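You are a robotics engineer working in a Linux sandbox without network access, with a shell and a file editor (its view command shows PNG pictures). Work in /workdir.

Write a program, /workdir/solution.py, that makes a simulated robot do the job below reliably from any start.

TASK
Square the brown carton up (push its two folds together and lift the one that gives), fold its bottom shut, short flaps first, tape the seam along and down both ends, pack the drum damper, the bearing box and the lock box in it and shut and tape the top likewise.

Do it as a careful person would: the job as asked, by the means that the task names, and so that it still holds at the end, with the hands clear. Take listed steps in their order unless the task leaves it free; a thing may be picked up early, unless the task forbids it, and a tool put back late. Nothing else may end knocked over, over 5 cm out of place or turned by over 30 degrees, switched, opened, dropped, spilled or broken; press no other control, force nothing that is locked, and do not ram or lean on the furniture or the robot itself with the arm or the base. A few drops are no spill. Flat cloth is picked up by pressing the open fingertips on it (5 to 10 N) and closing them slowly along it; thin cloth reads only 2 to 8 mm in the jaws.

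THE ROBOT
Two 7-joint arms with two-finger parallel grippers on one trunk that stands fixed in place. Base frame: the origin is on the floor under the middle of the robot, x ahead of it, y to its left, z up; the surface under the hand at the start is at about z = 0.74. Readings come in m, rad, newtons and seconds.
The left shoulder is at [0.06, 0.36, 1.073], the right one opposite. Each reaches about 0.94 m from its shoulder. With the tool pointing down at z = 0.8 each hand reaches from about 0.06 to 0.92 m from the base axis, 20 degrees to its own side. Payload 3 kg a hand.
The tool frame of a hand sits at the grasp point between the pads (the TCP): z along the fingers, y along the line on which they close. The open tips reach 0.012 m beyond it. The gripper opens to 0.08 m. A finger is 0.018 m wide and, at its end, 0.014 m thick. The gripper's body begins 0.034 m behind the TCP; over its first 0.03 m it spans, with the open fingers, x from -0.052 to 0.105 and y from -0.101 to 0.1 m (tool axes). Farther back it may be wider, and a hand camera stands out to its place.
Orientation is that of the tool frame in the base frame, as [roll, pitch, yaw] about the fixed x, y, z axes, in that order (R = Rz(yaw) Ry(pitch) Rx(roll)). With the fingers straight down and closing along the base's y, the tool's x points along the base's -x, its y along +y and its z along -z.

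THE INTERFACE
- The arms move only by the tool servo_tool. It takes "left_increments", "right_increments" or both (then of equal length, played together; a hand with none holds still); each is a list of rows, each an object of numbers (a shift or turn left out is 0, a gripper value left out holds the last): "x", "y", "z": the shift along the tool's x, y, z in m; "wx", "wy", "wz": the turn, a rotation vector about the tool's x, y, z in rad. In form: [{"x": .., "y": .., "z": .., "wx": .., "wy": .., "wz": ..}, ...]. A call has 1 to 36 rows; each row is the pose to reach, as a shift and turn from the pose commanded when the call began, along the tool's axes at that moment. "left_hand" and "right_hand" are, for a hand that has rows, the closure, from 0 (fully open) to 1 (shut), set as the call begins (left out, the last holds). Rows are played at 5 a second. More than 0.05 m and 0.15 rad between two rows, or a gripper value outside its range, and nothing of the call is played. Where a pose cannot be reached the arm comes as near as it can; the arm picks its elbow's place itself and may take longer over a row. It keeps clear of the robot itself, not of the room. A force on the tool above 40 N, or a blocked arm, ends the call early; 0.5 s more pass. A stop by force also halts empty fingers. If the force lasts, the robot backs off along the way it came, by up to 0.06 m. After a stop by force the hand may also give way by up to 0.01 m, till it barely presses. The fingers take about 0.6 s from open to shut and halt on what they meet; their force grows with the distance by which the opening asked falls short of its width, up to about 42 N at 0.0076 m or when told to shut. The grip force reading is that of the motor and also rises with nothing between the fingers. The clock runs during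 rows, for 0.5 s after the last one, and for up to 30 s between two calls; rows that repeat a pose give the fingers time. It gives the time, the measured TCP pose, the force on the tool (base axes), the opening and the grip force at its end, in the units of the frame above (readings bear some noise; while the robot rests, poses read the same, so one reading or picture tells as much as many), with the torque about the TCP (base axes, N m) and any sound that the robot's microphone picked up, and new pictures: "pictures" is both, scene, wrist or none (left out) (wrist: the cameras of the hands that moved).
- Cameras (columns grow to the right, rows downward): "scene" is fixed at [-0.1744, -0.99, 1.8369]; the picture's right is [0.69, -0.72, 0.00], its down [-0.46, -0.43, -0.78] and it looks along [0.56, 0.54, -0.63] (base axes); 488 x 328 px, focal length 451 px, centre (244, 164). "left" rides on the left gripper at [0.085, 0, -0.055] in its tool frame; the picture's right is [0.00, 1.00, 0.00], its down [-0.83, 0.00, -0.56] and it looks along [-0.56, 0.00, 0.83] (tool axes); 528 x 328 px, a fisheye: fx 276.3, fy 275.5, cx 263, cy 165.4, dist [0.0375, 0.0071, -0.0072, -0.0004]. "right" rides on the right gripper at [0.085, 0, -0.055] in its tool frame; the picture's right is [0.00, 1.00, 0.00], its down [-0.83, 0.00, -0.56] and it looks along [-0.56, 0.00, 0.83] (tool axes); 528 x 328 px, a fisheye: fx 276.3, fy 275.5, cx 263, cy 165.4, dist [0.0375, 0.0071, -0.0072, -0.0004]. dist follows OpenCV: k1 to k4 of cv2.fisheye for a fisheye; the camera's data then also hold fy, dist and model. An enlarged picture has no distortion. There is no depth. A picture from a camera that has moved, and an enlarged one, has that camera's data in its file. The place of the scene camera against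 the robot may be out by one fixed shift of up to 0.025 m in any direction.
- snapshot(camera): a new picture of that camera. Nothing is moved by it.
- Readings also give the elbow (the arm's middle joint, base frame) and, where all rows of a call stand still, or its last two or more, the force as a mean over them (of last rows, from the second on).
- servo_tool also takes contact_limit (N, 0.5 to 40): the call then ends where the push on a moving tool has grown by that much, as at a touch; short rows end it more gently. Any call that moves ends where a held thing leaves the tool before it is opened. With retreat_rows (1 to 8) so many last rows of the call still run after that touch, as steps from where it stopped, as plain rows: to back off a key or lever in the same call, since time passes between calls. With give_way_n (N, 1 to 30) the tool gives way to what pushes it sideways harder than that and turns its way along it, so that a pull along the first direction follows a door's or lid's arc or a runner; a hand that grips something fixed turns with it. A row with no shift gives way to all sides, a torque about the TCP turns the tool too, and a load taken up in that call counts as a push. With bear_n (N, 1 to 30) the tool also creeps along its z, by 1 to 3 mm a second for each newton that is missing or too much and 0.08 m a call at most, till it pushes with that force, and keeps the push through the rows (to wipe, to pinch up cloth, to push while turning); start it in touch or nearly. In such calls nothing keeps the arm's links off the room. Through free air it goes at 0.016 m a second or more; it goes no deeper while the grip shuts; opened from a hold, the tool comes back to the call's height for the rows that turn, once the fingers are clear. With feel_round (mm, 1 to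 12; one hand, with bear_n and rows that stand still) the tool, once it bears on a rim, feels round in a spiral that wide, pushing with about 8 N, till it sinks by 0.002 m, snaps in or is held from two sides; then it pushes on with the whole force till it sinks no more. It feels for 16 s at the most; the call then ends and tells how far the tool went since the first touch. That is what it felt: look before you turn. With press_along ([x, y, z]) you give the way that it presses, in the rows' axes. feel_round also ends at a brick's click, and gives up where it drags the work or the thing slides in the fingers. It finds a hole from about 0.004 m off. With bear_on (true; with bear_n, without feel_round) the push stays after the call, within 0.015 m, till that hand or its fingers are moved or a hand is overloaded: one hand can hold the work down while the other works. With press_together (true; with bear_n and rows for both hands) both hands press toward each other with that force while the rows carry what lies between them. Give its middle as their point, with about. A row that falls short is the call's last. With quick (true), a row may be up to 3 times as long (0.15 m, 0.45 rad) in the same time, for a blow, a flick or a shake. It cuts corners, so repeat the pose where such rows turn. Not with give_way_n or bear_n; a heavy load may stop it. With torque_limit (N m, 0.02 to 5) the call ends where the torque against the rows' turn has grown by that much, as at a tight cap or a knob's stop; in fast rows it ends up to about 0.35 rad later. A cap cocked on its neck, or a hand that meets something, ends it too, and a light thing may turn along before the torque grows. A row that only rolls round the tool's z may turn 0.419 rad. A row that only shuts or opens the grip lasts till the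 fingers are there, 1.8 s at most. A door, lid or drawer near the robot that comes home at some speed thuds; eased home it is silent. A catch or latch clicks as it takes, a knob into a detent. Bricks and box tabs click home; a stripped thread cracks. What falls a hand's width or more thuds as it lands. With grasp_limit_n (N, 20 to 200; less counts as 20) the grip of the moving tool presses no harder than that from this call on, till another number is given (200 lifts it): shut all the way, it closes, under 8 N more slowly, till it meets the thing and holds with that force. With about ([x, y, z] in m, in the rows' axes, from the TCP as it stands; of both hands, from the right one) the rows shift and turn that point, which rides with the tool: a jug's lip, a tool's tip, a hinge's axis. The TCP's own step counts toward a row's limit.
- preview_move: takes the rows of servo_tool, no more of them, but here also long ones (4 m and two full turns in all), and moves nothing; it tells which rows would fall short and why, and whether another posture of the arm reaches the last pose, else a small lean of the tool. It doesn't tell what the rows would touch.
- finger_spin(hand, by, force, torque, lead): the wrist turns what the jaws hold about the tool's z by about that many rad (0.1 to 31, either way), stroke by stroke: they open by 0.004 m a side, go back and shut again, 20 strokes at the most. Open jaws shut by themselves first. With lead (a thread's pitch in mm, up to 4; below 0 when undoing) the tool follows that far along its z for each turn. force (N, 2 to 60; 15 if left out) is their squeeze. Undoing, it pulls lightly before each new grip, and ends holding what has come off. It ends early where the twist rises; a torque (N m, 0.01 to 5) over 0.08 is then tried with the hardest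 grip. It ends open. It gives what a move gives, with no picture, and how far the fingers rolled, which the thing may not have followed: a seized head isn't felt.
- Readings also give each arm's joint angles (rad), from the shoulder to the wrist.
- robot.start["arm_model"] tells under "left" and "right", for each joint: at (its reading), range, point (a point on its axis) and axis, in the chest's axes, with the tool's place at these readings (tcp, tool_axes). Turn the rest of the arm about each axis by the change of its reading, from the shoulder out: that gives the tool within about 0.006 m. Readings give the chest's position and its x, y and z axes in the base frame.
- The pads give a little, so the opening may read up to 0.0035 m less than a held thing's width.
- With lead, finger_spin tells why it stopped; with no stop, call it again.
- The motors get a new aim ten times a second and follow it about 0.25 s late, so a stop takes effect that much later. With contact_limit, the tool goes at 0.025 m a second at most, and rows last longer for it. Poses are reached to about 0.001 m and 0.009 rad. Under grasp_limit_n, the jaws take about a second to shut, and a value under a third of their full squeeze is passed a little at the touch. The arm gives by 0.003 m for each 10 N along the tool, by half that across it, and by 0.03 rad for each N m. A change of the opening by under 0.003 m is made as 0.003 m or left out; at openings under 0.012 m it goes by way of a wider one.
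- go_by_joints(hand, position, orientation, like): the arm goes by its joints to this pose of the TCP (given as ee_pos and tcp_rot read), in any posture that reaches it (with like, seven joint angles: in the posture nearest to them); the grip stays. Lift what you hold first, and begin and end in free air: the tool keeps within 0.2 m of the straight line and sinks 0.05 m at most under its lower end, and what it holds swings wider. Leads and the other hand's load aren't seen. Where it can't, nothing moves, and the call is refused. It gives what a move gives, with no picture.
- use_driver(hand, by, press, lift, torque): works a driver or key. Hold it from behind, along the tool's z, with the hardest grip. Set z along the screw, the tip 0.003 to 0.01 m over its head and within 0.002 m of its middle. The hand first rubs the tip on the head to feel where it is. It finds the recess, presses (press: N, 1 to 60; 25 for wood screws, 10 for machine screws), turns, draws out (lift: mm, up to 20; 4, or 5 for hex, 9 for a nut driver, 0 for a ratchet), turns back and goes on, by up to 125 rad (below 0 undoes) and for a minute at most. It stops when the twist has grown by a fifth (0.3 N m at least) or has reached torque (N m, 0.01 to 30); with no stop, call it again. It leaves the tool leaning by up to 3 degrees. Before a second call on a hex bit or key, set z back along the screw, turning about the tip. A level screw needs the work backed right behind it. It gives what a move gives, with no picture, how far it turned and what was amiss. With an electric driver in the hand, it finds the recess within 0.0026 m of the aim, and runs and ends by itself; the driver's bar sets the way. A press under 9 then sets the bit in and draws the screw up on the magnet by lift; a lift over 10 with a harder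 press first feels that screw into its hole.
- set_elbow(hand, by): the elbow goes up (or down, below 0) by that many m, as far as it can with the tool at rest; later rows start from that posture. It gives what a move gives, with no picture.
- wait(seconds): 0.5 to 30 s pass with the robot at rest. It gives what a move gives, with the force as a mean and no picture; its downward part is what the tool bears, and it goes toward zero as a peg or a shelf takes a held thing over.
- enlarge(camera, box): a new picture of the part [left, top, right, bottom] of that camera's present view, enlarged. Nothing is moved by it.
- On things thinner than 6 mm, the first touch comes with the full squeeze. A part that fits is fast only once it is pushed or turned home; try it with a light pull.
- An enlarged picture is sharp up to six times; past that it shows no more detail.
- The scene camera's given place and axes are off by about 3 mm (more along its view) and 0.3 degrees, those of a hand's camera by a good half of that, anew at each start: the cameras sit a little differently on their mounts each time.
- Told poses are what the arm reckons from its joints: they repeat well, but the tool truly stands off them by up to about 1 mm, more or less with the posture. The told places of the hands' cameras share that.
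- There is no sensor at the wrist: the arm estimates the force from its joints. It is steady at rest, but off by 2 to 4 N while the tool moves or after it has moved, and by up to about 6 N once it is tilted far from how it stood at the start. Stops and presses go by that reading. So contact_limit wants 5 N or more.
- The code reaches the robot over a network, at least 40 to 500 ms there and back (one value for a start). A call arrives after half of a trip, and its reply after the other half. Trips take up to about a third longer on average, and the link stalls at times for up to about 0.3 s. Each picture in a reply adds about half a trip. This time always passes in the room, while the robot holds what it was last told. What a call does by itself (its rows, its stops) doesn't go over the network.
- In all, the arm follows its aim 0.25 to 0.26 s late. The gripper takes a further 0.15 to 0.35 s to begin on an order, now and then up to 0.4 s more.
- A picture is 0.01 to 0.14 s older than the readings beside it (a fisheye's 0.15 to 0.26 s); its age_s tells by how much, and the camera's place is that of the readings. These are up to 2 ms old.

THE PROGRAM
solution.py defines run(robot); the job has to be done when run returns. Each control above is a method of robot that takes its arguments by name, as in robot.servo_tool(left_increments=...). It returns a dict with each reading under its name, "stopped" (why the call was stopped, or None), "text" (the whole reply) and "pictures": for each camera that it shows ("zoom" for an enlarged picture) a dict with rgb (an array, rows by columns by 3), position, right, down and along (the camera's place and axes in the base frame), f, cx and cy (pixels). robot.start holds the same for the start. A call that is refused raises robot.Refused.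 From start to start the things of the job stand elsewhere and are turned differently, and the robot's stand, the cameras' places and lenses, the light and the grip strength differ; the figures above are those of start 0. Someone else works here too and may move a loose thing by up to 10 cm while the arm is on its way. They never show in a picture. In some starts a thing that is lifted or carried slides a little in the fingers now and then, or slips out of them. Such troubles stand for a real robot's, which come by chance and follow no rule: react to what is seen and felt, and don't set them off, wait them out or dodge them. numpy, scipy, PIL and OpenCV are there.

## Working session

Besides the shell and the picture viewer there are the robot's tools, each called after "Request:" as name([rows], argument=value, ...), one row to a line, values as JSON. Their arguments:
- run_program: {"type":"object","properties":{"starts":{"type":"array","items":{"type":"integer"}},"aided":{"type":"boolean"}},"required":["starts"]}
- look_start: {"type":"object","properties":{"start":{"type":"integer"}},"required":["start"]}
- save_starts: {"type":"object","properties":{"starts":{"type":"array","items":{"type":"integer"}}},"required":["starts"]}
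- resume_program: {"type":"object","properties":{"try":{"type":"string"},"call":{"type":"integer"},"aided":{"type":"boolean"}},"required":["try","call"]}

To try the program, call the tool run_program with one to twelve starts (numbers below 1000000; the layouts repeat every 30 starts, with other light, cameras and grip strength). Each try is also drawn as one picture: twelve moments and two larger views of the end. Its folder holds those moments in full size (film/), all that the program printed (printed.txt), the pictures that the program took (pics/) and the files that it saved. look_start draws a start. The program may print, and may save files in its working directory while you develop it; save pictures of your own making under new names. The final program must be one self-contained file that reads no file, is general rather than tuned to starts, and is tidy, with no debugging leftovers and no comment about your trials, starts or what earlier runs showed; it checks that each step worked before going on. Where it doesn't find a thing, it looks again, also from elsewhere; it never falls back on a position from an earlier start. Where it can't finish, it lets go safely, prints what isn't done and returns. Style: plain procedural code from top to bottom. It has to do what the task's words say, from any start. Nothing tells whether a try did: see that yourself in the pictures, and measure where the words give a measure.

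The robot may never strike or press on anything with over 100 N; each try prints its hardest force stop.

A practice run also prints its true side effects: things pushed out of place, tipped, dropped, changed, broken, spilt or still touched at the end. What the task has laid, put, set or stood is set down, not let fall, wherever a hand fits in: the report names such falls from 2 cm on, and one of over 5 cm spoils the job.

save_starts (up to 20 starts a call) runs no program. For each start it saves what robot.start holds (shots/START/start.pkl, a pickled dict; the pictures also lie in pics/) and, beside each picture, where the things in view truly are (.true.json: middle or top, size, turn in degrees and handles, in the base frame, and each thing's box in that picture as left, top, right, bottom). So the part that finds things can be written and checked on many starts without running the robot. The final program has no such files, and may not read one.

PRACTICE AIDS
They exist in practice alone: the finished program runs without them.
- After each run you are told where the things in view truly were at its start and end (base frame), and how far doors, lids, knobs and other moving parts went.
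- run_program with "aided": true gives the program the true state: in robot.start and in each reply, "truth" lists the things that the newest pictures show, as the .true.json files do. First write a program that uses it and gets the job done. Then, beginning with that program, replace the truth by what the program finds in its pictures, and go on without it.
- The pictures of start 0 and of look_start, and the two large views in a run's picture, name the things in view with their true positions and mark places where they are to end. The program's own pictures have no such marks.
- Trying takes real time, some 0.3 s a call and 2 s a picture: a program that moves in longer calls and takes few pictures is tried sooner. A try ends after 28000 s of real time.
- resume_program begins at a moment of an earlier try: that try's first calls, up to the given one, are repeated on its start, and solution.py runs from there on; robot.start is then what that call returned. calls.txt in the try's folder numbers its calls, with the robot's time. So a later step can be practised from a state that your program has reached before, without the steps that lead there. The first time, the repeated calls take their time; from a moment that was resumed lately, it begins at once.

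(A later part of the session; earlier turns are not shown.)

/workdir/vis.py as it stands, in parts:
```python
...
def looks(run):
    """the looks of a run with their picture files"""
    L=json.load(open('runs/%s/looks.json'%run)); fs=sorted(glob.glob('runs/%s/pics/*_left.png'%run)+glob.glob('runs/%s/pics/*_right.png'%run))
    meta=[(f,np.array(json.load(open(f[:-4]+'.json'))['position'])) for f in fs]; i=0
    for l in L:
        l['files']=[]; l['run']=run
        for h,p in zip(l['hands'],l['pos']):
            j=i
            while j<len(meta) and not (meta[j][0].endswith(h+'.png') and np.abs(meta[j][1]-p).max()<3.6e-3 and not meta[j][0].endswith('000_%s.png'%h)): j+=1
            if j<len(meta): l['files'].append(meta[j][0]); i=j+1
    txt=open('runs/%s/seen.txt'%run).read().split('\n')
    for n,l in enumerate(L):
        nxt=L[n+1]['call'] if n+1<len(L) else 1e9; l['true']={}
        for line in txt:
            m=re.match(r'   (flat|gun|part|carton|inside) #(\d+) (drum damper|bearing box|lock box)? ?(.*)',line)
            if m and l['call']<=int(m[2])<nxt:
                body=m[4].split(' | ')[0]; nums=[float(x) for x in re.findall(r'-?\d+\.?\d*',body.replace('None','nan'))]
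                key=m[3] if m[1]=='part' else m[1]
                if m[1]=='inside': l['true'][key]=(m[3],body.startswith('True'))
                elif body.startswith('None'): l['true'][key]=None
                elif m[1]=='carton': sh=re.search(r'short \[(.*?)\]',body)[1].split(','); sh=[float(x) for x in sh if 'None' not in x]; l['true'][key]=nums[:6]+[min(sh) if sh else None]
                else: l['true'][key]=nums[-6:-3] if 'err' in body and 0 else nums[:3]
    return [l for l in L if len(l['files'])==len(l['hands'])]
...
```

Request:
run_program(starts=[2010,2011,2012,2013,2014,2015,2016,2017,2018,2019,2020,2021], aided=false)

```text
start 2010: the program ran to its end; ended at 762 s after 361 calls; force stops 0; side effects: drum damper was let fall 3 cm into its place; bearing box was let fall 3 cm into its place; picture: runs/084_start2010/film.png
truly, at the start (base frame, m): brown carton middle [0.751, -0.132, 0.742], turned -108.0 degrees; drum damper middle [0.657, 0.073, 0.753], turned 12.0 degrees; brown carton inside top [0.709, -0.118, 0.818], turned -108.0 degrees; bearing box middle [0.701, 0.171, 0.752], turned -73.0 degrees; lock box middle [0.859, 0.174, 0.759], turned 8.0 degrees; brown carton back bottom flap middle [0.62, -0.247, 0.751], turned to 0.0 degrees (shut 90.0, open 0.0); brown carton right bottom flap middle [0.614, -0.277, 0.744], turned to -0.0 degrees (shut 90.0, open 0.0); brown carton back wall middle [0.704, -0.274, 0.751], turned to 178.0 degrees (shut 90.0, open 0.0); brown carton right wall middle [0.695, -0.303, 0.744], turned to 2.0 degrees (shut 90.0, open 0.0); brown carton front bottom flap middle [0.666, -0.104, 0.742], turned to 0.0 degrees (shut 90.0, open 0.0); brown carton left bottom flap middle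 [0.68, -0.077, 0.748], turned to 0.0 degrees (shut 90.0, open 0.0); brown carton back top flap middle [0.789, -0.302, 0.751], turned to 0.0 degrees (shut 90.0, open 0.0); brown carton left wall middle [0.76, -0.103, 0.748], turned to 2.0 degrees (shut 90.0, open 0.0); brown carton right top flap middle [0.776, -0.329, 0.744], turned to -0.0 degrees (shut 90.0, open 0.0); brown carton front top flap middle [0.835, -0.16, 0.742], turned to 0.0 degrees (shut 90.0, open 0.0); brown carton left top flap middle [0.841, -0.13, 0.748], turned to 0.0 degrees (shut 90.0, open 0.0)
truly, at the end (base frame, m): brown carton middle [0.662, -0.001, 0.792], turned -1.0 degrees; brown carton front top flap middle [0.661, -0.039, 0.843], turned to 90.2 degrees (shut 90.0, open 0.0); brown carton back top flap middle [0.663, -0.116, 0.843], turned to 89.9 degrees (shut 90.0, open 0.0); brown carton left top flap middle [0.593, -0.075, 0.839], turned to 89.8 degrees (shut 90.0, open 0.0); brown carton back wall middle [0.662, -0.154, 0.792], turned to 91.4 degrees (shut 90.0, open 0.0); brown carton right top flap middle [0.73, -0.08, 0.839], turned to 89.9 degrees (shut 90.0, open 0.0); brown carton left wall middle [0.555, -0.075, 0.792], turned to 88.6 degrees (shut 90.0, open 0.0); brown carton right wall middle [0.769, -0.08, 0.792], turned to 88.6 degrees (shut 90.0, open 0.0)
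truly, parts that move: brown carton back bottom flap turns from 90 (shut) to 0 (open) degrees: 0 at the start, 0 to 90.3 on the way, 90 at the end; brown carton right bottom flap turns from 90 (shut) to 0 (open) degrees: -0 at the start, -0 to 118.6 on the way, 89.7 at the end; brown carton back wall turns from 90 (shut) to 0 (open) degrees: 178 at the start, 45.1 to 178 on the way, 91.4 at the end; brown carton right wall turns from 90 (shut) to 0 (open) degrees: 2 at the start, 2 to 134.9 on the way, 88.6 at the end; brown carton front bottom flap turns from 90 (shut) to 0 (open) degrees: 0 at the start, 0 to 90.3 on the way, 90 at the end; brown carton left bottom flap turns from 90 (shut) to 0 (open) degrees: 0 at the start, 0 to 118 on the way, 89.7 at the end; brown carton back top flap turns from 90 (shut) to 0 (open) degrees: 0 at the start, -135.1 to 90.3 on the way, 89.9 at the end; brown carton left wall turns from 90 (shut) to 0 (open) degrees: 2 at the start, 2 to 134.9 on the way, 88.6 at the end
The carton is packed and taped at the bottom and the top.

start 2011: the program ran to its end; ended at 791 s after 364 calls; force stops 0; side effects: bearing box was let fall 3 cm into its place; picture: runs/084_start2011/film.png
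truly, at the start (base frame, m): drum damper middle [0.715, 0.015, 0.753], turned -8.0 degrees; brown carton inside top [0.702, -0.159, 0.818], turned -121.0 degrees; bearing box middle [0.693, 0.201, 0.752], turned -69.0 degrees; lock box middle [0.84, 0.207, 0.759], turned -35.0 degrees; brown carton back bottom flap middle [0.587, -0.265, 0.751], turned to 0.0 degrees (shut 90.0, open 0.0); brown carton back wall middle [0.663, -0.311, 0.751], turned to 178.0 degrees (shut 90.0, open 0.0); brown carton right bottom flap middle [0.575, -0.293, 0.744], turned to -0.0 degrees (shut 90.0, open 0.0); brown carton right wall middle [0.648, -0.337, 0.744], turned to 2.0 degrees (shut 90.0, open 0.0); brown carton back top flap middle [0.74, -0.356, 0.751], turned to 0.0 degrees (shut 90.0, open 0.0); brown carton right top flap middle [0.721, -0.38, 0.744], turned to -0.0 degrees (shut 90.0, open 0.0); brown carton front bottom flap middle [0.664, -0.136, 0.742], turned to 0.0 degrees (shut 90.0, open 0.0); brown carton left bottom flap middle [0.683, -0.112, 0.748], turned to 0.0 degrees (shut 90.0, open 0.0); brown carton left wall middle [0.756, -0.156, 0.748], turned to 2.0 degrees (shut 90.0, open 0.0); brown carton front top flap middle [0.816, -0.227, 0.742], turned to 0.0 degrees (shut 90.0, open 0.0); brown carton left top flap middle [0.829, -0.199, 0.748], turned to 0.0 degrees (shut 90.0, open 0.0); red tape gun middle [0.752, -0.517, 0.769], turned -8.0 degrees
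truly, at the end (base frame, m): brown carton middle [0.657, -0.006, 0.792], turned -1.0 degrees; brown carton back top flap middle [0.657, -0.122, 0.843], turned to 90.0 degrees (shut 90.0, open 0.0); brown carton front top flap middle [0.656, -0.045, 0.843], turned to 90.2 degrees (shut 90.0, open 0.0); brown carton left top flap middle [0.588, -0.081, 0.839], turned to 89.9 degrees (shut 90.0, open 0.0); brown carton back wall middle [0.656, -0.16, 0.792], turned to 91.0 degrees (shut 90.0, open 0.0); brown carton right top flap middle [0.725, -0.085, 0.839], turned to 89.9 degrees (shut 90.0, open 0.0); brown carton left wall middle [0.55, -0.081, 0.792], turned to 89.0 degrees (shut 90.0, open 0.0); brown carton right wall middle [0.763, -0.086, 0.792], turned to 89.0 degrees (shut 90.0, open 0.0); red tape gun middle [0.755, -0.515, 0.769], turned -7.0 degrees
truly, parts that move: brown carton back bottom flap turns from 90 (shut) to 0 (open) degrees: 0 at the start, -0.1 to 90.3 on the way, 90 at the end; brown carton back wall turns from 90 (shut) to 0 (open) degrees: 178 at the start, 45 to 178 on the way, 91 at the end; brown carton right bottom flap turns from 90 (shut) to 0 (open) degrees: -0 at the start, -0 to 118.9 on the way, 89.7 at the end; brown carton right wall turns from 90 (shut) to 0 (open) degrees: 2 at the start, 2 to 135 on the way, 89 at the end; brown carton back top flap turns from 90 (shut) to 0 (open) degrees: 0 at the start, -131.3 to 90.3 on the way, 90 at the end; brown carton right top flap turns from 90 (shut) to 0 (open) degrees: -0 at the start, -0 to 90 on the way, 89.9 at the end; brown carton front bottom flap turns from 90 (shut) to 0 (open) degrees: 0 at the start, 0 to 90.3 on the way, 90 at the end; brown carton left bottom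 flap turns from 90 (shut) to 0 (open) degrees: 0 at the start, 0 to 116.9 on the way, 89.7 at the end
The carton is packed and taped at the bottom and the top.

start 2012: the program ran to its end; ended at 796 s after 377 calls; force stops 0; side effects: bearing box was let fall 4 cm into its place; picture: runs/084_start2012/film.png
truly, at the start (base frame, m): brown carton middle [0.671, -0.129, 0.742], turned -80.0 degrees; drum damper middle [0.714, 0.029, 0.753], turned 2.0 degrees; brown carton inside top [0.627, -0.137, 0.818], turned -80.0 degrees; bearing box middle [0.663, 0.214, 0.752], turned -69.0 degrees; lock box middle [0.836, 0.126, 0.759], turned -9.0 degrees; brown carton back bottom flap middle [0.611, -0.292, 0.751], turned to 0.0 degrees (shut 90.0, open 0.0); brown carton right bottom flap middle [0.62, -0.321, 0.744], turned to -0.0 degrees (shut 90.0, open 0.0); brown carton front bottom flap middle [0.583, -0.145, 0.742], turned to 0.0 degrees (shut 90.0, open 0.0); brown carton left bottom flap middle [0.582, -0.115, 0.748], turned to 0.0 degrees (shut 90.0, open 0.0); brown carton back wall middle [0.698, -0.276, 0.751], turned to 178.0 degrees (shut 90.0, open 0.0); brown carton right wall middle [0.703, -0.306, 0.744], turned to 2.0 degrees (shut 90.0, open 0.0); brown carton left wall middle [0.665, -0.099, 0.748], turned to 2.0 degrees (shut 90.0, open 0.0); brown carton back top flap middle [0.785, -0.26, 0.751], turned to 0.0 degrees (shut 90.0, open 0.0); brown carton right top flap middle [0.787, -0.291, 0.744], turned to -0.0 degrees (shut 90.0, open 0.0); brown carton front top flap middle [0.758, -0.113, 0.742], turned to 0.0 degrees (shut 90.0, open 0.0); brown carton left top flap middle [0.749, -0.084, 0.748], turned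 to 0.0 degrees (shut 90.0, open 0.0)
truly, at the end (base frame, m): brown carton middle [0.658, -0.001, 0.792], turned -1.0 degrees; brown carton front top flap middle [0.657, -0.039, 0.843], turned to 90.2 degrees (shut 90.0, open 0.0); brown carton back top flap middle [0.662, -0.117, 0.843], turned to 89.9 degrees (shut 90.0, open 0.0); brown carton left top flap middle [0.591, -0.075, 0.839], turned to 89.9 degrees (shut 90.0, open 0.0); brown carton back wall middle [0.661, -0.155, 0.792], turned to 92.5 degrees (shut 90.0, open 0.0); brown carton right top flap middle [0.728, -0.081, 0.839], turned to 89.9 degrees (shut 90.0, open 0.0); brown carton left wall middle [0.553, -0.076, 0.792], turned to 87.5 degrees (shut 90.0, open 0.0); brown carton right wall middle [0.767, -0.081, 0.792], turned to 87.5 degrees (shut 90.0, open 0.0)
truly, parts that move: brown carton back bottom flap turns from 90 (shut) to 0 (open) degrees: 0 at the start, -0.2 to 90.3 on the way, 90 at the end; brown carton right bottom flap turns from 90 (shut) to 0 (open) degrees: -0 at the start, -0 to 120.2 on the way, 89.7 at the end; brown carton front bottom flap turns from 90 (shut) to 0 (open) degrees: 0 at the start, 0 to 90.3 on the way, 90 at the end; brown carton left bottom flap turns from 90 (shut) to 0 (open) degrees: 0 at the start, 0 to 119.4 on the way, 89.7 at the end; brown carton back wall turns from 90 (shut) to 0 (open) degrees: 178 at the start, 45 to 178 on the way, 92.5 at the end; brown carton right wall turns from 90 (shut) to 0 (open) degrees: 2 at the start, 2 to 135 on the way, 87.5 at the end; brown carton left wall turns from 90 (shut) to 0 (open) degrees: 2 at the start, 2 to 135 on the way, 87.5 at the end; brown carton back top flap turns from 90 (shut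) to 0 (open) degrees: 0 at the start, -129.5 to 90.3 on the way, 89.9 at the end
The carton is packed and taped at the bottom and the top.

start 2013: the program ran to its end; ended at 223 s after 136 calls; force stops 0; side effects: none; picture: runs/084_start2013/film.png
truly, at the start (base frame, m): brown carton middle [0.672, -0.145, 0.742], turned -85.0 degrees; drum damper middle [0.797, 0.063, 0.753], turned 2.0 degrees; brown carton inside top [0.627, -0.149, 0.818], turned -85.0 degrees; bearing box middle [0.716, 0.176, 0.752], turned -51.0 degrees; lock box middle [0.905, 0.147, 0.759], turned -16.0 degrees; brown carton back bottom flap middle [0.597, -0.302, 0.751], turned to 0.0 degrees (shut 90.0, open 0.0); brown carton front bottom flap middle [0.583, -0.153, 0.742], turned to 0.0 degrees (shut 90.0, open 0.0); brown carton back wall middle [0.686, -0.294, 0.751], turned to 178.0 degrees (shut 90.0, open 0.0); brown carton left bottom flap middle [0.584, -0.123, 0.748], turned to 0.0 degrees (shut 90.0, open 0.0); brown carton left wall middle [0.669, -0.115, 0.748], turned to 2.0 degrees (shut 90.0, open 0.0); brown carton back top flap middle [0.774, -0.285, 0.751], turned to 0.0 degrees (shut 90.0, open 0.0); brown carton front top flap middle [0.76, -0.136, 0.742], turned to 0.0 degrees (shut 90.0, open 0.0); brown carton left top flap middle [0.754, -0.107, 0.748], turned to 0.0 degrees (shut 90.0, open 0.0)
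truly, at the end (base frame, m): brown carton middle [0.67, 0.007, 0.742], turned -89.0 degrees; drum damper middle [0.71, 0.309, 0.753], turned 0.0 degrees; brown carton inside top [0.625, 0.007, 0.818], turned -89.0 degrees; bearing box middle [0.716, 0.176, 0.752], turned -51.0 degrees; lock box middle [0.854, 0.189, 0.759], turned -10.0 degrees
truly, parts that move: brown carton back bottom flap turns from 90 (shut) to 0 (open) degrees: 0 at the start, 0 to 0.4 on the way, 0.4 at the end; brown carton front bottom flap turns from 90 (shut) to 0 (open) degrees: 0 at the start, 0 to 0.2 on the way, 0.1 at the end; brown carton back wall turns from 90 (shut) to 0 (open) degrees: 178 at the start, 178 to 178 on the way, 178 at the end; brown carton left bottom flap turns from 90 (shut) to 0 (open) degrees: 0 at the start, 0 to 0 on the way, 0 at the end; brown carton left wall turns from 90 (shut) to 0 (open) degrees: 2 at the start, 2 to 2.1 on the way, 2 at the end; brown carton back top flap turns from 90 (shut) to 0 (open) degrees: 0 at the start, 0 to 0.3 on the way, 0.3 at the end; brown carton front top flap turns from 90 (shut) to 0 (open) degrees: 0 at the start, 0 to 0.1 on the way, 0.1 at the end; brown carton left top flap turns from 90 (shut) to 0 (open) degrees: 0 at the start, 0 to 0 on the way, 0 at the end
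Stopped: the carton did not open. Not done: squaring the carton up; standing it bottom up; folding the bottom shut; taping the bottom; turning the carton upright; spreading the top flaps; packing the drum damper; packing the bearing box; packing the lock box; folding the top shut; taping the top.

start 2014: the program ran to its end; ended at 778 s after 355 calls; force stops 0; side effects: bearing box was let fall 2 cm into its place; picture: runs/084_start2014/film.png
truly, at the start (base frame, m): brown carton middle [0.695, -0.17, 0.742], turned -105.0 degrees; drum damper middle [0.747, 0.044, 0.753], turned -24.0 degrees; brown carton inside top [0.652, -0.158, 0.818], turned -105.0 degrees; bearing box middle [0.67, 0.167, 0.752], turned -118.0 degrees; lock box middle [0.835, 0.206, 0.759], turned -10.0 degrees; brown carton back bottom flap middle [0.572, -0.292, 0.751], turned to 0.0 degrees (shut 90.0, open 0.0); brown carton back wall middle [0.658, -0.315, 0.751], turned to 178.0 degrees (shut 90.0, open 0.0); brown carton front bottom flap middle [0.609, -0.147, 0.742], turned to 0.0 degrees (shut 90.0, open 0.0); brown carton left bottom flap middle [0.621, -0.119, 0.748], turned to 0.0 degrees (shut 90.0, open 0.0); brown carton left wall middle [0.703, -0.14, 0.748], turned to 2.0 degrees (shut 90.0, open 0.0); brown carton back top flap middle [0.744, -0.337, 0.751], turned to 0.0 degrees (shut 90.0, open 0.0); brown carton front top flap middle [0.781, -0.192, 0.742], turned to 0.0 degrees (shut 90.0, open 0.0); brown carton left top flap middle [0.785, -0.162, 0.748], turned to 0.0 degrees (shut 90.0, open 0.0); red tape gun middle [0.785, -0.529, 0.769], turned -2.0 degrees
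truly, at the end (base frame, m): brown carton middle [0.658, -0.007, 0.792], turned -2.0 degrees; brown carton back top flap middle [0.659, -0.122, 0.843], turned to 89.9 degrees (shut 90.0, open 0.0); brown carton front top flap middle [0.657, -0.045, 0.843], turned to 90.2 degrees (shut 90.0, open 0.0); brown carton left top flap middle [0.589, -0.08, 0.839], turned to 89.9 degrees (shut 90.0, open 0.0); brown carton back wall middle [0.657, -0.16, 0.792], turned to 91.9 degrees (shut 90.0, open 0.0); brown carton right top flap middle [0.726, -0.087, 0.839], turned to 89.9 degrees (shut 90.0, open 0.0); brown carton left wall middle [0.551, -0.079, 0.792], turned to 88.1 degrees (shut 90.0, open 0.0); brown carton right wall middle [0.765, -0.088, 0.792], turned to 88.1 degrees (shut 90.0, open 0.0)
truly, parts that move: brown carton back bottom flap turns from 90 (shut) to 0 (open) degrees: 0 at the start, -0.1 to 90 on the way, 90 at the end; brown carton back wall turns from 90 (shut) to 0 (open) degrees: 178 at the start, 45 to 178 on the way, 91.9 at the end; brown carton front bottom flap turns from 90 (shut) to 0 (open) degrees: 0 at the start, 0 to 90.3 on the way, 90 at the end; brown carton left bottom flap turns from 90 (shut) to 0 (open) degrees: 0 at the start, 0 to 119.4 on the way, 89.7 at the end; brown carton left wall turns from 90 (shut) to 0 (open) degrees: 2 at the start, 2 to 135 on the way, 88.1 at the end; brown carton back top flap turns from 90 (shut) to 0 (open) degrees: 0 at the start, -132.4 to 90.3 on the way, 89.9 at the end; brown carton front top flap turns from 90 (shut) to 0 (open) degrees: 0 at the start, -131.1 to 90.3 on the way, 90.2 at the end; brown carton left top flap turns from 90 (shut) to 0 (open) degrees: 0 at the start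, 0 to 90 on the way, 89.9 at the end
The carton is packed and taped at the bottom and the top.

start 2015: the program ran to its end; ended at 806 s after 397 calls; force stops 0; side effects: drum damper was let fall 3 cm into its place; bearing box was let fall 4 cm into its place; picture: runs/084_start2015/film.png
truly, at the start (base frame, m): brown carton middle [0.701, -0.161, 0.742], turned -85.0 degrees; drum damper middle [0.727, 0.02, 0.753], turned -15.0 degrees; brown carton inside top [0.656, -0.165, 0.818], turned -85.0 degrees; bearing box middle [0.594, 0.164, 0.752], turned -100.0 degrees; lock box middle [0.716, 0.246, 0.759], turned 17.0 degrees; brown carton back bottom flap middle [0.625, -0.318, 0.751], turned to 0.0 degrees (shut 90.0, open 0.0); brown carton back wall middle [0.714, -0.311, 0.751], turned to 178.0 degrees (shut 90.0, open 0.0); brown carton front bottom flap middle [0.612, -0.169, 0.742], turned to 0.0 degrees (shut 90.0, open 0.0); brown carton left bottom flap middle [0.614, -0.139, 0.748], turned to 0.0 degrees (shut 90.0, open 0.0); brown carton left wall middle [0.698, -0.131, 0.748], turned to 2.0 degrees (shut 90.0, open 0.0); brown carton back top flap middle [0.802, -0.303, 0.751], turned to 0.0 degrees (shut 90.0, open 0.0); brown carton front top flap middle [0.789, -0.154, 0.742], turned to 0.0 degrees (shut 90.0, open 0.0); brown carton left top flap middle [0.783, -0.124, 0.748], turned to 0.0 degrees (shut 90.0, open 0.0); red tape gun middle [0.769, -0.51, 0.769], turned 25.0 degrees
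truly, at the end (base frame, m): brown carton middle [0.662, 0.001, 0.792], turned -1.0 degrees; brown carton front top flap middle [0.661, -0.037, 0.843], turned to 90.2 degrees (shut 90.0, open 0.0); brown carton back top flap middle [0.662, -0.114, 0.843], turned to 90.0 degrees (shut 90.0, open 0.0); brown carton left top flap middle [0.593, -0.074, 0.839], turned to 89.9 degrees (shut 90.0, open 0.0); brown carton back wall middle [0.661, -0.153, 0.792], turned to 91.0 degrees (shut 90.0, open 0.0); brown carton right top flap middle [0.73, -0.078, 0.839], turned to 89.9 degrees (shut 90.0, open 0.0); brown carton left wall middle [0.555, -0.074, 0.792], turned to 89.0 degrees (shut 90.0, open 0.0); red tape gun middle [0.773, -0.504, 0.769], turned 27.0 degrees
truly, parts that move: brown carton back bottom flap turns from 90 (shut) to 0 (open) degrees: 0 at the start, -0.1 to 90.3 on the way, 90 at the end; brown carton back wall turns from 90 (shut) to 0 (open) degrees: 178 at the start, 45 to 178 on the way, 91 at the end; brown carton front bottom flap turns from 90 (shut) to 0 (open) degrees: 0 at the start, 0 to 90.3 on the way, 90 at the end; brown carton left bottom flap turns from 90 (shut) to 0 (open) degrees: 0 at the start, 0 to 118.9 on the way, 89.7 at the end; brown carton left wall turns from 90 (shut) to 0 (open) degrees: 2 at the start, 2 to 135 on the way, 89 at the end; brown carton back top flap turns from 90 (shut) to 0 (open) degrees: 0 at the start, -127.3 to 90.3 on the way, 90 at the end; brown carton front top flap turns from 90 (shut) to 0 (open) degrees: 0 at the start, -135.5 to 90.3 on the way, 90.2 at the end; brown carton left top flap turns from 90 (shut) to 0 (open) degrees: 0 at the start, 0 to 90 on the way, 89.9 at the end
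The carton is packed and taped at the bottom and the top.

start 2016: the program ran to its end; ended at 770 s after 352 calls; force stops 0; side effects: drum damper was let fall 2 cm into its place; bearing box was let fall 4 cm into its place; lock box was let fall 2 cm into its place; picture: runs/084_start2016/film.png
truly, at the start (base frame, m): brown carton middle [0.692, -0.172, 0.742], turned -63.0 degrees; drum damper middle [0.761, 0.059, 0.753], turned -41.0 degrees; brown carton inside top [0.653, -0.192, 0.818], turned -63.0 degrees; bearing box middle [0.61, 0.147, 0.752], turned -84.0 degrees; lock box middle [0.791, 0.185, 0.759], turned -11.0 degrees; brown carton left bottom flap middle [0.603, -0.183, 0.748], turned to 0.0 degrees (shut 90.0, open 0.0); brown carton front bottom flap middle [0.613, -0.212, 0.742], turned to 0.0 degrees (shut 90.0, open 0.0); brown carton back bottom flap middle [0.68, -0.346, 0.751], turned to 0.0 degrees (shut 90.0, open 0.0); brown carton left wall middle [0.679, -0.145, 0.748], turned to 2.0 degrees (shut 90.0, open 0.0); brown carton right bottom flap middle [0.697, -0.371, 0.744], turned to -0.0 degrees (shut 90.0, open 0.0); brown carton back wall middle [0.759, -0.306, 0.751], turned to 178.0 degrees (shut 90.0, open 0.0); brown carton right wall middle [0.773, -0.334, 0.744], turned to 2.0 degrees (shut 90.0, open 0.0); brown carton left top flap middle [0.755, -0.107, 0.748], turned to 0.0 degrees (shut 90.0, open 0.0); brown carton front top flap middle [0.772, -0.133, 0.742], turned to 0.0 degrees (shut 90.0, open 0.0); brown carton back top flap middle [0.839, -0.267, 0.751], turned to 0.0 degrees (shut 90.0, open 0.0); red tape gun middle [0.762, -0.5, 0.769], turned 6.0 degrees
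truly, at the end (base frame, m): brown carton middle [0.659, 0.007, 0.792], turned -3.0 degrees; brown carton front top flap middle [0.657, -0.031, 0.843], turned to 90.2 degrees (shut 90.0, open 0.0); brown carton back top flap middle [0.658, -0.108, 0.843], turned to 89.9 degrees (shut 90.0, open 0.0); brown carton left top flap middle [0.589, -0.065, 0.839], turned to 89.9 degrees (shut 90.0, open 0.0); brown carton back wall middle [0.656, -0.146, 0.792], turned to 91.9 degrees (shut 90.0, open 0.0); brown carton right top flap middle [0.726, -0.074, 0.839], turned to 89.9 degrees (shut 90.0, open 0.0); brown carton left wall middle [0.551, -0.064, 0.792], turned to 88.1 degrees (shut 90.0, open 0.0); brown carton right wall middle [0.764, -0.075, 0.792], turned to 88.1 degrees (shut 90.0, open 0.0); red tape gun middle [0.761, -0.497, 0.769], turned 7.0 degrees
truly, parts that move: brown carton left bottom flap turns from 90 (shut) to 0 (open) degrees: 0 at the start, 0 to 117.6 on the way, 89.7 at the end; brown carton front bottom flap turns from 90 (shut) to 0 (open) degrees: 0 at the start, 0 to 90.3 on the way, 90 at the end; brown carton back bottom flap turns from 90 (shut) to 0 (open) degrees: 0 at the start, 0 to 90.3 on the way, 90 at the end; brown carton left wall turns from 90 (shut) to 0 (open) degrees: 2 at the start, 2 to 135 on the way, 88.1 at the end; brown carton right bottom flap turns from 90 (shut) to 0 (open) degrees: -0 at the start, -0 to 119.2 on the way, 89.7 at the end; brown carton back wall turns from 90 (shut) to 0 (open) degrees: 178 at the start, 45 to 178 on the way, 91.9 at the end; brown carton right wall turns from 90 (shut) to 0 (open) degrees: 2 at the start, 2 to 135 on the way, 88.1 at the end; brown carton left top flap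 turns from 90 (shut) to 0 (open) degrees: 0 at the start, 0 to 90 on the way, 89.9 at the end
The carton is packed and taped at the bottom and the top.

start 2017: the program ran to its end; ended at 812 s after 368 calls; force stops 0; side effects: drum damper was let fall 3 cm into its place; bearing box was let fall 4 cm into its place; picture: runs/084_start2017/film.png
truly, at the start (base frame, m): brown carton middle [0.699, -0.174, 0.742], turned -110.0 degrees; drum damper middle [0.707, 0.069, 0.753], turned -24.0 degrees; brown carton inside top [0.657, -0.159, 0.818], turned -110.0 degrees; bearing box middle [0.623, 0.185, 0.752], turned -77.0 degrees; lock box middle [0.796, 0.164, 0.759], turned -8.0 degrees; brown carton back bottom flap middle [0.565, -0.285, 0.751], turned to 0.0 degrees (shut 90.0, open 0.0); brown carton right bottom flap middle [0.558, -0.315, 0.744], turned to -0.0 degrees (shut 90.0, open 0.0); brown carton back wall middle [0.648, -0.315, 0.751], turned to 178.0 degrees (shut 90.0, open 0.0); brown carton right wall middle [0.638, -0.344, 0.744], turned to 2.0 degrees (shut 90.0, open 0.0); brown carton front bottom flap middle [0.616, -0.144, 0.742], turned to 0.0 degrees (shut 90.0, open 0.0); brown carton left bottom flap middle [0.63, -0.117, 0.748], turned to 0.0 degrees (shut 90.0, open 0.0); brown carton back top flap middle [0.732, -0.345, 0.751], turned to 0.0 degrees (shut 90.0, open 0.0); brown carton left wall middle [0.71, -0.146, 0.748], turned to 2.0 degrees (shut 90.0, open 0.0); brown carton right top flap middle [0.718, -0.372, 0.744], turned to -0.0 degrees (shut 90.0, open 0.0); brown carton front top flap middle [0.783, -0.205, 0.742], turned to 0.0 degrees (shut 90.0, open 0.0); brown carton left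 top flap middle [0.789, -0.175, 0.748], turned to 0.0 degrees (shut 90.0, open 0.0)
truly, at the end (base frame, m): brown carton middle [0.658, -0.004, 0.792], turned -1.0 degrees; brown carton back top flap middle [0.658, -0.12, 0.843], turned to 90.0 degrees (shut 90.0, open 0.0); brown carton front top flap middle [0.657, -0.043, 0.843], turned to 90.2 degrees (shut 90.0, open 0.0); brown carton left top flap middle [0.589, -0.079, 0.839], turned to 89.9 degrees (shut 90.0, open 0.0); brown carton back wall middle [0.657, -0.158, 0.792], turned to 91.0 degrees (shut 90.0, open 0.0); brown carton right top flap middle [0.726, -0.084, 0.839], turned to 89.9 degrees (shut 90.0, open 0.0); brown carton left wall middle [0.55, -0.079, 0.792], turned to 89.0 degrees (shut 90.0, open 0.0); brown carton right wall middle [0.764, -0.084, 0.792], turned to 89.0 degrees (shut 90.0, open 0.0)
truly, parts that move: brown carton back bottom flap turns from 90 (shut) to 0 (open) degrees: 0 at the start, -0.3 to 90.1 on the way, 90 at the end; brown carton right bottom flap turns from 90 (shut) to 0 (open) degrees: -0 at the start, -0 to 117.8 on the way, 89.7 at the end; brown carton back wall turns from 90 (shut) to 0 (open) degrees: 178 at the start, 45 to 178 on the way, 91 at the end; brown carton right wall turns from 90 (shut) to 0 (open) degrees: 2 at the start, 2 to 135 on the way, 89 at the end; brown carton front bottom flap turns from 90 (shut) to 0 (open) degrees: 0 at the start, 0 to 90.3 on the way, 90 at the end; brown carton left bottom flap turns from 90 (shut) to 0 (open) degrees: 0 at the start, 0 to 118.5 on the way, 89.7 at the end; brown carton back top flap turns from 90 (shut) to 0 (open) degrees: 0 at the start, -132.2 to 90.3 on the way, 90 at the end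; brown carton left wall turns from 90 (shut) to 0 (open) degrees: 2 at the start, 2 to 135 on the way, 89 at the end
The carton is packed and taped at the bottom and the top.

start 2018: the program ran to its end; ended at 770 s after 362 calls; force stops 0; side effects: drum damper was let fall 3 cm into its place; bearing box was let fall 3 cm into its place; lock box was let fall 2 cm into its place; picture: runs/084_start2018/film.png
truly, at the start (base frame, m): brown carton middle [0.707, -0.172, 0.742], turned -88.0 degrees; drum damper middle [0.737, 0.04, 0.753], turned -4.0 degrees; brown carton inside top [0.663, -0.173, 0.818], turned -88.0 degrees; bearing box middle [0.603, 0.171, 0.752], turned -49.0 degrees; lock box middle [0.724, 0.193, 0.759], turned -20.0 degrees; brown carton back bottom flap middle [0.623, -0.324, 0.751], turned to 0.0 degrees (shut 90.0, open 0.0); brown carton front bottom flap middle [0.619, -0.174, 0.742], turned to 0.0 degrees (shut 90.0, open 0.0); brown carton left bottom flap middle [0.622, -0.144, 0.748], turned to 0.0 degrees (shut 90.0, open 0.0); brown carton back wall middle [0.712, -0.322, 0.751], turned to 178.0 degrees (shut 90.0, open 0.0); brown carton left wall middle [0.706, -0.142, 0.748], turned to 2.0 degrees (shut 90.0, open 0.0); brown carton right wall middle [0.713, -0.352, 0.744], turned to 2.0 degrees (shut 90.0, open 0.0); brown carton back top flap middle [0.801, -0.319, 0.751], turned to 0.0 degrees (shut 90.0, open 0.0); brown carton left top flap middle [0.791, -0.139, 0.748], turned to 0.0 degrees (shut 90.0, open 0.0); brown carton front top flap middle [0.796, -0.169, 0.742], turned to 0.0 degrees (shut 90.0, open 0.0)
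truly, at the end (base frame, m): brown carton middle [0.66, -0.005, 0.792], turned -1.0 degrees; brown carton back top flap middle [0.664, -0.121, 0.843], turned to 89.9 degrees (shut 90.0, open 0.0); brown carton front top flap middle [0.659, -0.043, 0.843], turned to 90.2 degrees (shut 90.0, open 0.0); brown carton left top flap middle [0.593, -0.08, 0.839], turned to 89.9 degrees (shut 90.0, open 0.0); brown carton back wall middle [0.663, -0.159, 0.792], turned to 92.2 degrees (shut 90.0, open 0.0); brown carton right top flap middle [0.73, -0.084, 0.839], turned to 89.9 degrees (shut 90.0, open 0.0); brown carton left wall middle [0.555, -0.081, 0.792], turned to 87.8 degrees (shut 90.0, open 0.0); brown carton right wall middle [0.768, -0.083, 0.792], turned to 87.8 degrees (shut 90.0, open 0.0)
truly, parts that move: brown carton back bottom flap turns from 90 (shut) to 0 (open) degrees: 0 at the start, -0.1 to 90.3 on the way, 90 at the end; brown carton front bottom flap turns from 90 (shut) to 0 (open) degrees: 0 at the start, 0 to 90.3 on the way, 90 at the end; brown carton left bottom flap turns from 90 (shut) to 0 (open) degrees: 0 at the start, 0 to 116.5 on the way, 89.7 at the end; brown carton back wall turns from 90 (shut) to 0 (open) degrees: 178 at the start, 45 to 178 on the way, 92.2 at the end; brown carton left wall turns from 90 (shut) to 0 (open) degrees: 2 at the start, 2 to 135 on the way, 87.8 at the end; brown carton right wall turns from 90 (shut) to 0 (open) degrees: 2 at the start, 2 to 135 on the way, 87.8 at the end; brown carton back top flap turns from 90 (shut) to 0 (open) degrees: 0 at the start, -133.4 to 90.3 on the way, 89.9 at the end; brown carton left top flap turns from 90 (shut) to 0 (open) degrees: 0 at the start, 0 to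 90 on the way, 89.9 at the end
The carton is packed and taped at the bottom and the top.

start 2019: the program ran to its end; ended at 792 s after 392 calls; force stops 0; side effects: bearing box was let fall 3 cm into its place; picture: runs/084_start2019/film.png
truly, at the start (base frame, m): brown carton middle [0.706, -0.126, 0.742], turned -93.0 degrees; drum damper middle [0.781, 0.052, 0.753], turned 9.0 degrees; brown carton inside top [0.661, -0.124, 0.818], turned -93.0 degrees; bearing box middle [0.628, 0.182, 0.752], turned -91.0 degrees; lock box middle [0.726, 0.237, 0.759], turned -10.0 degrees; brown carton back bottom flap middle [0.61, -0.272, 0.751], turned to 0.0 degrees (shut 90.0, open 0.0); brown carton front bottom flap middle [0.617, -0.122, 0.742], turned to 0.0 degrees (shut 90.0, open 0.0); brown carton left bottom flap middle [0.622, -0.092, 0.748], turned to 0.0 degrees (shut 90.0, open 0.0); brown carton back wall middle [0.699, -0.276, 0.751], turned to 178.0 degrees (shut 90.0, open 0.0); brown carton left wall middle [0.707, -0.096, 0.748], turned to 2.0 degrees (shut 90.0, open 0.0); brown carton back top flap middle [0.788, -0.28, 0.751], turned to 0.0 degrees (shut 90.0, open 0.0); brown carton front top flap middle [0.794, -0.13, 0.742], turned to 0.0 degrees (shut 90.0, open 0.0); brown carton left top flap middle [0.792, -0.1, 0.748], turned to 0.0 degrees (shut 90.0, open 0.0)
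truly, at the end (base frame, m): brown carton middle [0.659, -0.004, 0.792], turned -2.0 degrees; brown carton back top flap middle [0.659, -0.12, 0.843], turned to 89.9 degrees (shut 90.0, open 0.0); brown carton front top flap middle [0.658, -0.042, 0.843], turned to 90.2 degrees (shut 90.0, open 0.0); brown carton left top flap middle [0.59, -0.078, 0.839], turned to 89.9 degrees (shut 90.0, open 0.0); brown carton back wall middle [0.658, -0.158, 0.792], turned to 91.5 degrees (shut 90.0, open 0.0); brown carton right top flap middle [0.727, -0.084, 0.839], turned to 89.9 degrees (shut 90.0, open 0.0); brown carton left wall middle [0.552, -0.078, 0.792], turned to 88.5 degrees (shut 90.0, open 0.0); brown carton right wall middle [0.765, -0.084, 0.792], turned to 88.5 degrees (shut 90.0, open 0.0)
truly, parts that move: brown carton back bottom flap turns from 90 (shut) to 0 (open) degrees: 0 at the start, -0.3 to 90.2 on the way, 90 at the end; brown carton front bottom flap turns from 90 (shut) to 0 (open) degrees: 0 at the start, 0 to 90.3 on the way, 90 at the end; brown carton left bottom flap turns from 90 (shut) to 0 (open) degrees: 0 at the start, 0 to 118.2 on the way, 89.7 at the end; brown carton back wall turns from 90 (shut) to 0 (open) degrees: 178 at the start, 45.1 to 178 on the way, 91.5 at the end; brown carton left wall turns from 90 (shut) to 0 (open) degrees: 2 at the start, 2 to 134.9 on the way, 88.5 at the end; brown carton back top flap turns from 90 (shut) to 0 (open) degrees: 0 at the start, -130.5 to 90.2 on the way, 89.9 at the end; brown carton front top flap turns from 90 (shut) to 0 (open) degrees: 0 at the start, -130.7 to 90.3 on the way, 90.2 at the end; brown carton left top flap turns from 90 (shut) to 0 (open) degrees: 0 at the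 start, 0 to 90 on the way, 89.9 at the end
The carton is packed and taped at the bottom and the top.

start 2020: the program ran to its end; ended at 791 s after 400 calls; force stops 0; side effects: bearing box was let fall 3 cm into its place; lock box was let fall 2 cm into its place; picture: runs/084_start2020/film.png
truly, at the start (base frame, m): brown carton middle [0.722, -0.097, 0.742], turned -112.0 degrees; drum damper middle [0.742, 0.062, 0.753], turned -6.0 degrees; brown carton inside top [0.68, -0.08, 0.818], turned -112.0 degrees; bearing box middle [0.603, 0.097, 0.752], turned -89.0 degrees; lock box middle [0.688, 0.233, 0.759], turned -33.0 degrees; brown carton back wall middle [0.664, -0.235, 0.751], turned to 178.0 degrees (shut 90.0, open 0.0); brown carton back bottom flap middle [0.582, -0.201, 0.751], turned to 0.0 degrees (shut 90.0, open 0.0); brown carton right bottom flap middle [0.574, -0.231, 0.744], turned to -0.0 degrees (shut 90.0, open 0.0); brown carton back top flap middle [0.747, -0.269, 0.751], turned to 0.0 degrees (shut 90.0, open 0.0); brown carton front bottom flap middle [0.639, -0.063, 0.742], turned to 0.0 degrees (shut 90.0, open 0.0); brown carton left wall middle [0.733, -0.069, 0.748], turned to 2.0 degrees (shut 90.0, open 0.0); brown carton left bottom flap middle [0.655, -0.037, 0.748], turned to 0.0 degrees (shut 90.0, open 0.0); brown carton front top flap middle [0.804, -0.131, 0.742], turned to 0.0 degrees (shut 90.0, open 0.0); brown carton left top flap middle [0.812, -0.101, 0.748], turned to 0.0 degrees (shut 90.0, open 0.0); red tape gun middle [0.731, -0.562, 0.769], turned 17.0 degrees; leaflet middle [1.034, -0.112, 0.873], turned -100.0 degrees
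truly, at the end (base frame, m): brown carton middle [0.658, -0.007, 0.792], turned -1.0 degrees; brown carton back top flap middle [0.659, -0.122, 0.843], turned to 90.0 degrees (shut 90.0, open 0.0); brown carton front top flap middle [0.657, -0.045, 0.843], turned to 90.2 degrees (shut 90.0, open 0.0); brown carton left top flap middle [0.59, -0.081, 0.839], turned to 89.9 degrees (shut 90.0, open 0.0); brown carton back wall middle [0.658, -0.16, 0.792], turned to 91.3 degrees (shut 90.0, open 0.0); brown carton right top flap middle [0.727, -0.086, 0.839], turned to 89.9 degrees (shut 90.0, open 0.0); brown carton left wall middle [0.551, -0.081, 0.792], turned to 88.7 degrees (shut 90.0, open 0.0); brown carton right wall middle [0.765, -0.086, 0.792], turned to 88.7 degrees (shut 90.0, open 0.0)
truly, parts that move: brown carton back wall turns from 90 (shut) to 0 (open) degrees: 178 at the start, 45 to 178 on the way, 91.3 at the end; brown carton back bottom flap turns from 90 (shut) to 0 (open) degrees: 0 at the start, 0 to 90.2 on the way, 90 at the end; brown carton right bottom flap turns from 90 (shut) to 0 (open) degrees: -0 at the start, -0 to 118 on the way, 89.7 at the end; brown carton back top flap turns from 90 (shut) to 0 (open) degrees: 0 at the start, -131.1 to 90.2 on the way, 90 at the end; brown carton front bottom flap turns from 90 (shut) to 0 (open) degrees: 0 at the start, 0 to 90.3 on the way, 90 at the end; brown carton left wall turns from 90 (shut) to 0 (open) degrees: 2 at the start, 2 to 135 on the way, 88.7 at the end; brown carton left bottom flap turns from 90 (shut) to 0 (open) degrees: 0 at the start, 0 to 117.2 on the way, 89.7 at the end; brown carton front top flap turns from 90 (shut) to 0 (open) degrees: 0 at the start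, -131.3 to 90.3 on the way, 90.2 at the end
The carton is packed and taped at the bottom and the top.

start 2021: the program ran to its end; ended at 799 s after 373 calls; force stops 0; side effects: drum damper was let fall 3 cm into its place; bearing box was let fall 4 cm into its place; picture: runs/084_start2021/film.png
truly, at the start (base frame, m): brown carton middle [0.717, -0.159, 0.742], turned -111.0 degrees; drum damper middle [0.785, 0.017, 0.753], turned -6.0 degrees; brown carton inside top [0.675, -0.143, 0.818], turned -111.0 degrees; bearing box middle [0.704, 0.188, 0.752], turned -74.0 degrees; lock box middle [0.861, 0.111, 0.759], turned -16.0 degrees; brown carton back bottom flap middle [0.581, -0.268, 0.751], turned to 0.0 degrees (shut 90.0, open 0.0); brown carton back wall middle [0.664, -0.299, 0.751], turned to 178.0 degrees (shut 90.0, open 0.0); brown carton right bottom flap middle [0.574, -0.298, 0.744], turned to -0.0 degrees (shut 90.0, open 0.0); brown carton back top flap middle [0.747, -0.331, 0.751], turned to 0.0 degrees (shut 90.0, open 0.0); brown carton left bottom flap middle [0.648, -0.101, 0.748], turned to 0.0 degrees (shut 90.0, open 0.0); brown carton front bottom flap middle [0.634, -0.128, 0.742], turned to 0.0 degrees (shut 90.0, open 0.0); brown carton left wall middle [0.728, -0.131, 0.748], turned to 2.0 degrees (shut 90.0, open 0.0); brown carton front top flap middle [0.8, -0.19, 0.742], turned to 0.0 degrees (shut 90.0, open 0.0); brown carton left top flap middle [0.807, -0.161, 0.748], turned to 0.0 degrees (shut 90.0, open 0.0); red tape gun middle [0.818, -0.488, 0.769], turned 17.0 degrees
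truly, at the end (base frame, m): brown carton middle [0.66, 0.019, 0.792], turned -2.0 degrees; brown carton front top flap middle [0.659, -0.019, 0.843], turned to 90.2 degrees (shut 90.0, open 0.0); brown carton back top flap middle [0.662, -0.096, 0.843], turned to 89.9 degrees (shut 90.0, open 0.0); brown carton left top flap middle [0.592, -0.054, 0.839], turned to 89.9 degrees (shut 90.0, open 0.0); brown carton back wall middle [0.661, -0.134, 0.792], turned to 91.9 degrees (shut 90.0, open 0.0); brown carton right top flap middle [0.729, -0.06, 0.839], turned to 89.9 degrees (shut 90.0, open 0.0); brown carton left wall middle [0.554, -0.055, 0.792], turned to 88.1 degrees (shut 90.0, open 0.0); brown carton right wall middle [0.767, -0.06, 0.792], turned to 88.1 degrees (shut 90.0, open 0.0)
truly, parts that move: brown carton back bottom flap turns from 90 (shut) to 0 (open) degrees: 0 at the start, 0 to 90.3 on the way, 90 at the end; brown carton back wall turns from 90 (shut) to 0 (open) degrees: 178 at the start, 46.3 to 178 on the way, 91.9 at the end; brown carton right bottom flap turns from 90 (shut) to 0 (open) degrees: -0 at the start, -0 to 118.9 on the way, 89.7 at the end; brown carton back top flap turns from 90 (shut) to 0 (open) degrees: 0 at the start, -131.1 to 90.3 on the way, 89.9 at the end; brown carton left bottom flap turns from 90 (shut) to 0 (open) degrees: 0 at the start, 0 to 119.2 on the way, 89.7 at the end; brown carton front bottom flap turns from 90 (shut) to 0 (open) degrees: 0 at the start, 0 to 90.3 on the way, 90 at the end; brown carton left wall turns from 90 (shut) to 0 (open) degrees: 2 at the start, 2 to 133.7 on the way, 88.1 at the end; brown carton front top flap turns from 90 (shut) to 0 (open) degrees: 0 at the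 start, -131.2 to 90.3 on the way, 90.2 at the end
The carton is packed and taped at the bottom and the top.
```

```bash
cd /workdir; r=runs/084_start2013; ls $r/pics/*.png | xargs -n1 basename | sed 's/_left.png/L/; s/_right.png/R/' | tr '\n' ' '; echo; ls $r/film; python3 - <<'EOF'
L=[l.split() for l in open('runs/084_start2013/calls.txt')]
t0=0; out=[]
for l in L:
    t=float(l[1]); 
    if int(l[0])>50: out.append(f"{l[0]}{ {'servo_tool':'','wait':'w','snapshot':'S'}.get(l[3],l[3]) }:{t-t0:.1f}"+(f"@{t:.0f}" if l[3]=='wait' else ''))
    t0=t
print(' '.join(out))
EOF
```

```text
000L 000R 000_scene.png 003L 004R 010L 027L 038L 039R 043L 044R 055L 056R 071L 072R 084L 085R 099L 100R 111L 112R 126L 127R 138L 139R 158L 159R 163L 164R 
00_0s.png
01_17s.png
02_35s.png
03_46s.png
04_64s.png
05_82s.png
06_102s.png
07_122s.png
08_146s.png
09_164s.png
10_196s.png
11_223s.png
51:1.3 52:1.4 53:1.5 54:1.8 55w:1.0@93 56S:0.0 57S:0.1 58:3.1 59:1.2 60:1.7 61:2.8 62:1.1 63:1.6 64:1.7 65w:1.1@107 66S:0.0 67S:0.2 68:3.3 69:1.7 70:2.6 71:1.3 72:1.7 73:1.6 74:1.3 75:1.4 76:1.5 77:1.8 78w:1.0@127 79S:0.1 80S:0.0 81:3.1 82:1.1 83:1.8 84:2.7 85:1.2 86:1.5 87:1.8 88w:1.0@141 89S:0.1 90S:0.0 91:3.3 92:1.8 93:2.5 94:1.4 95:1.7 96:1.6 97:1.3 98:1.4 99:1.5 100:1.9 101w:1.0@160 102S:0.0 103S:0.1 104:3.1 105:1.1 106:1.8 107:2.7 108:1.2 109:1.5 110:1.8 111w:1.0@175 112S:0.1 113S:0.0 114:3.3 115:1.7 116:2.6 117:1.1 118:1.8 119:1.7 120:2.4 121:6.3 122:1.6 123:7.8 124:1.9 125:4.2 126:1.3 127:2.7 128w:1.0@216 129S:0.1 130S:0.0 131:2.2 132w:1.1@220 133S:0.0 134S:0.1 135:1.9 136:1.5
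```

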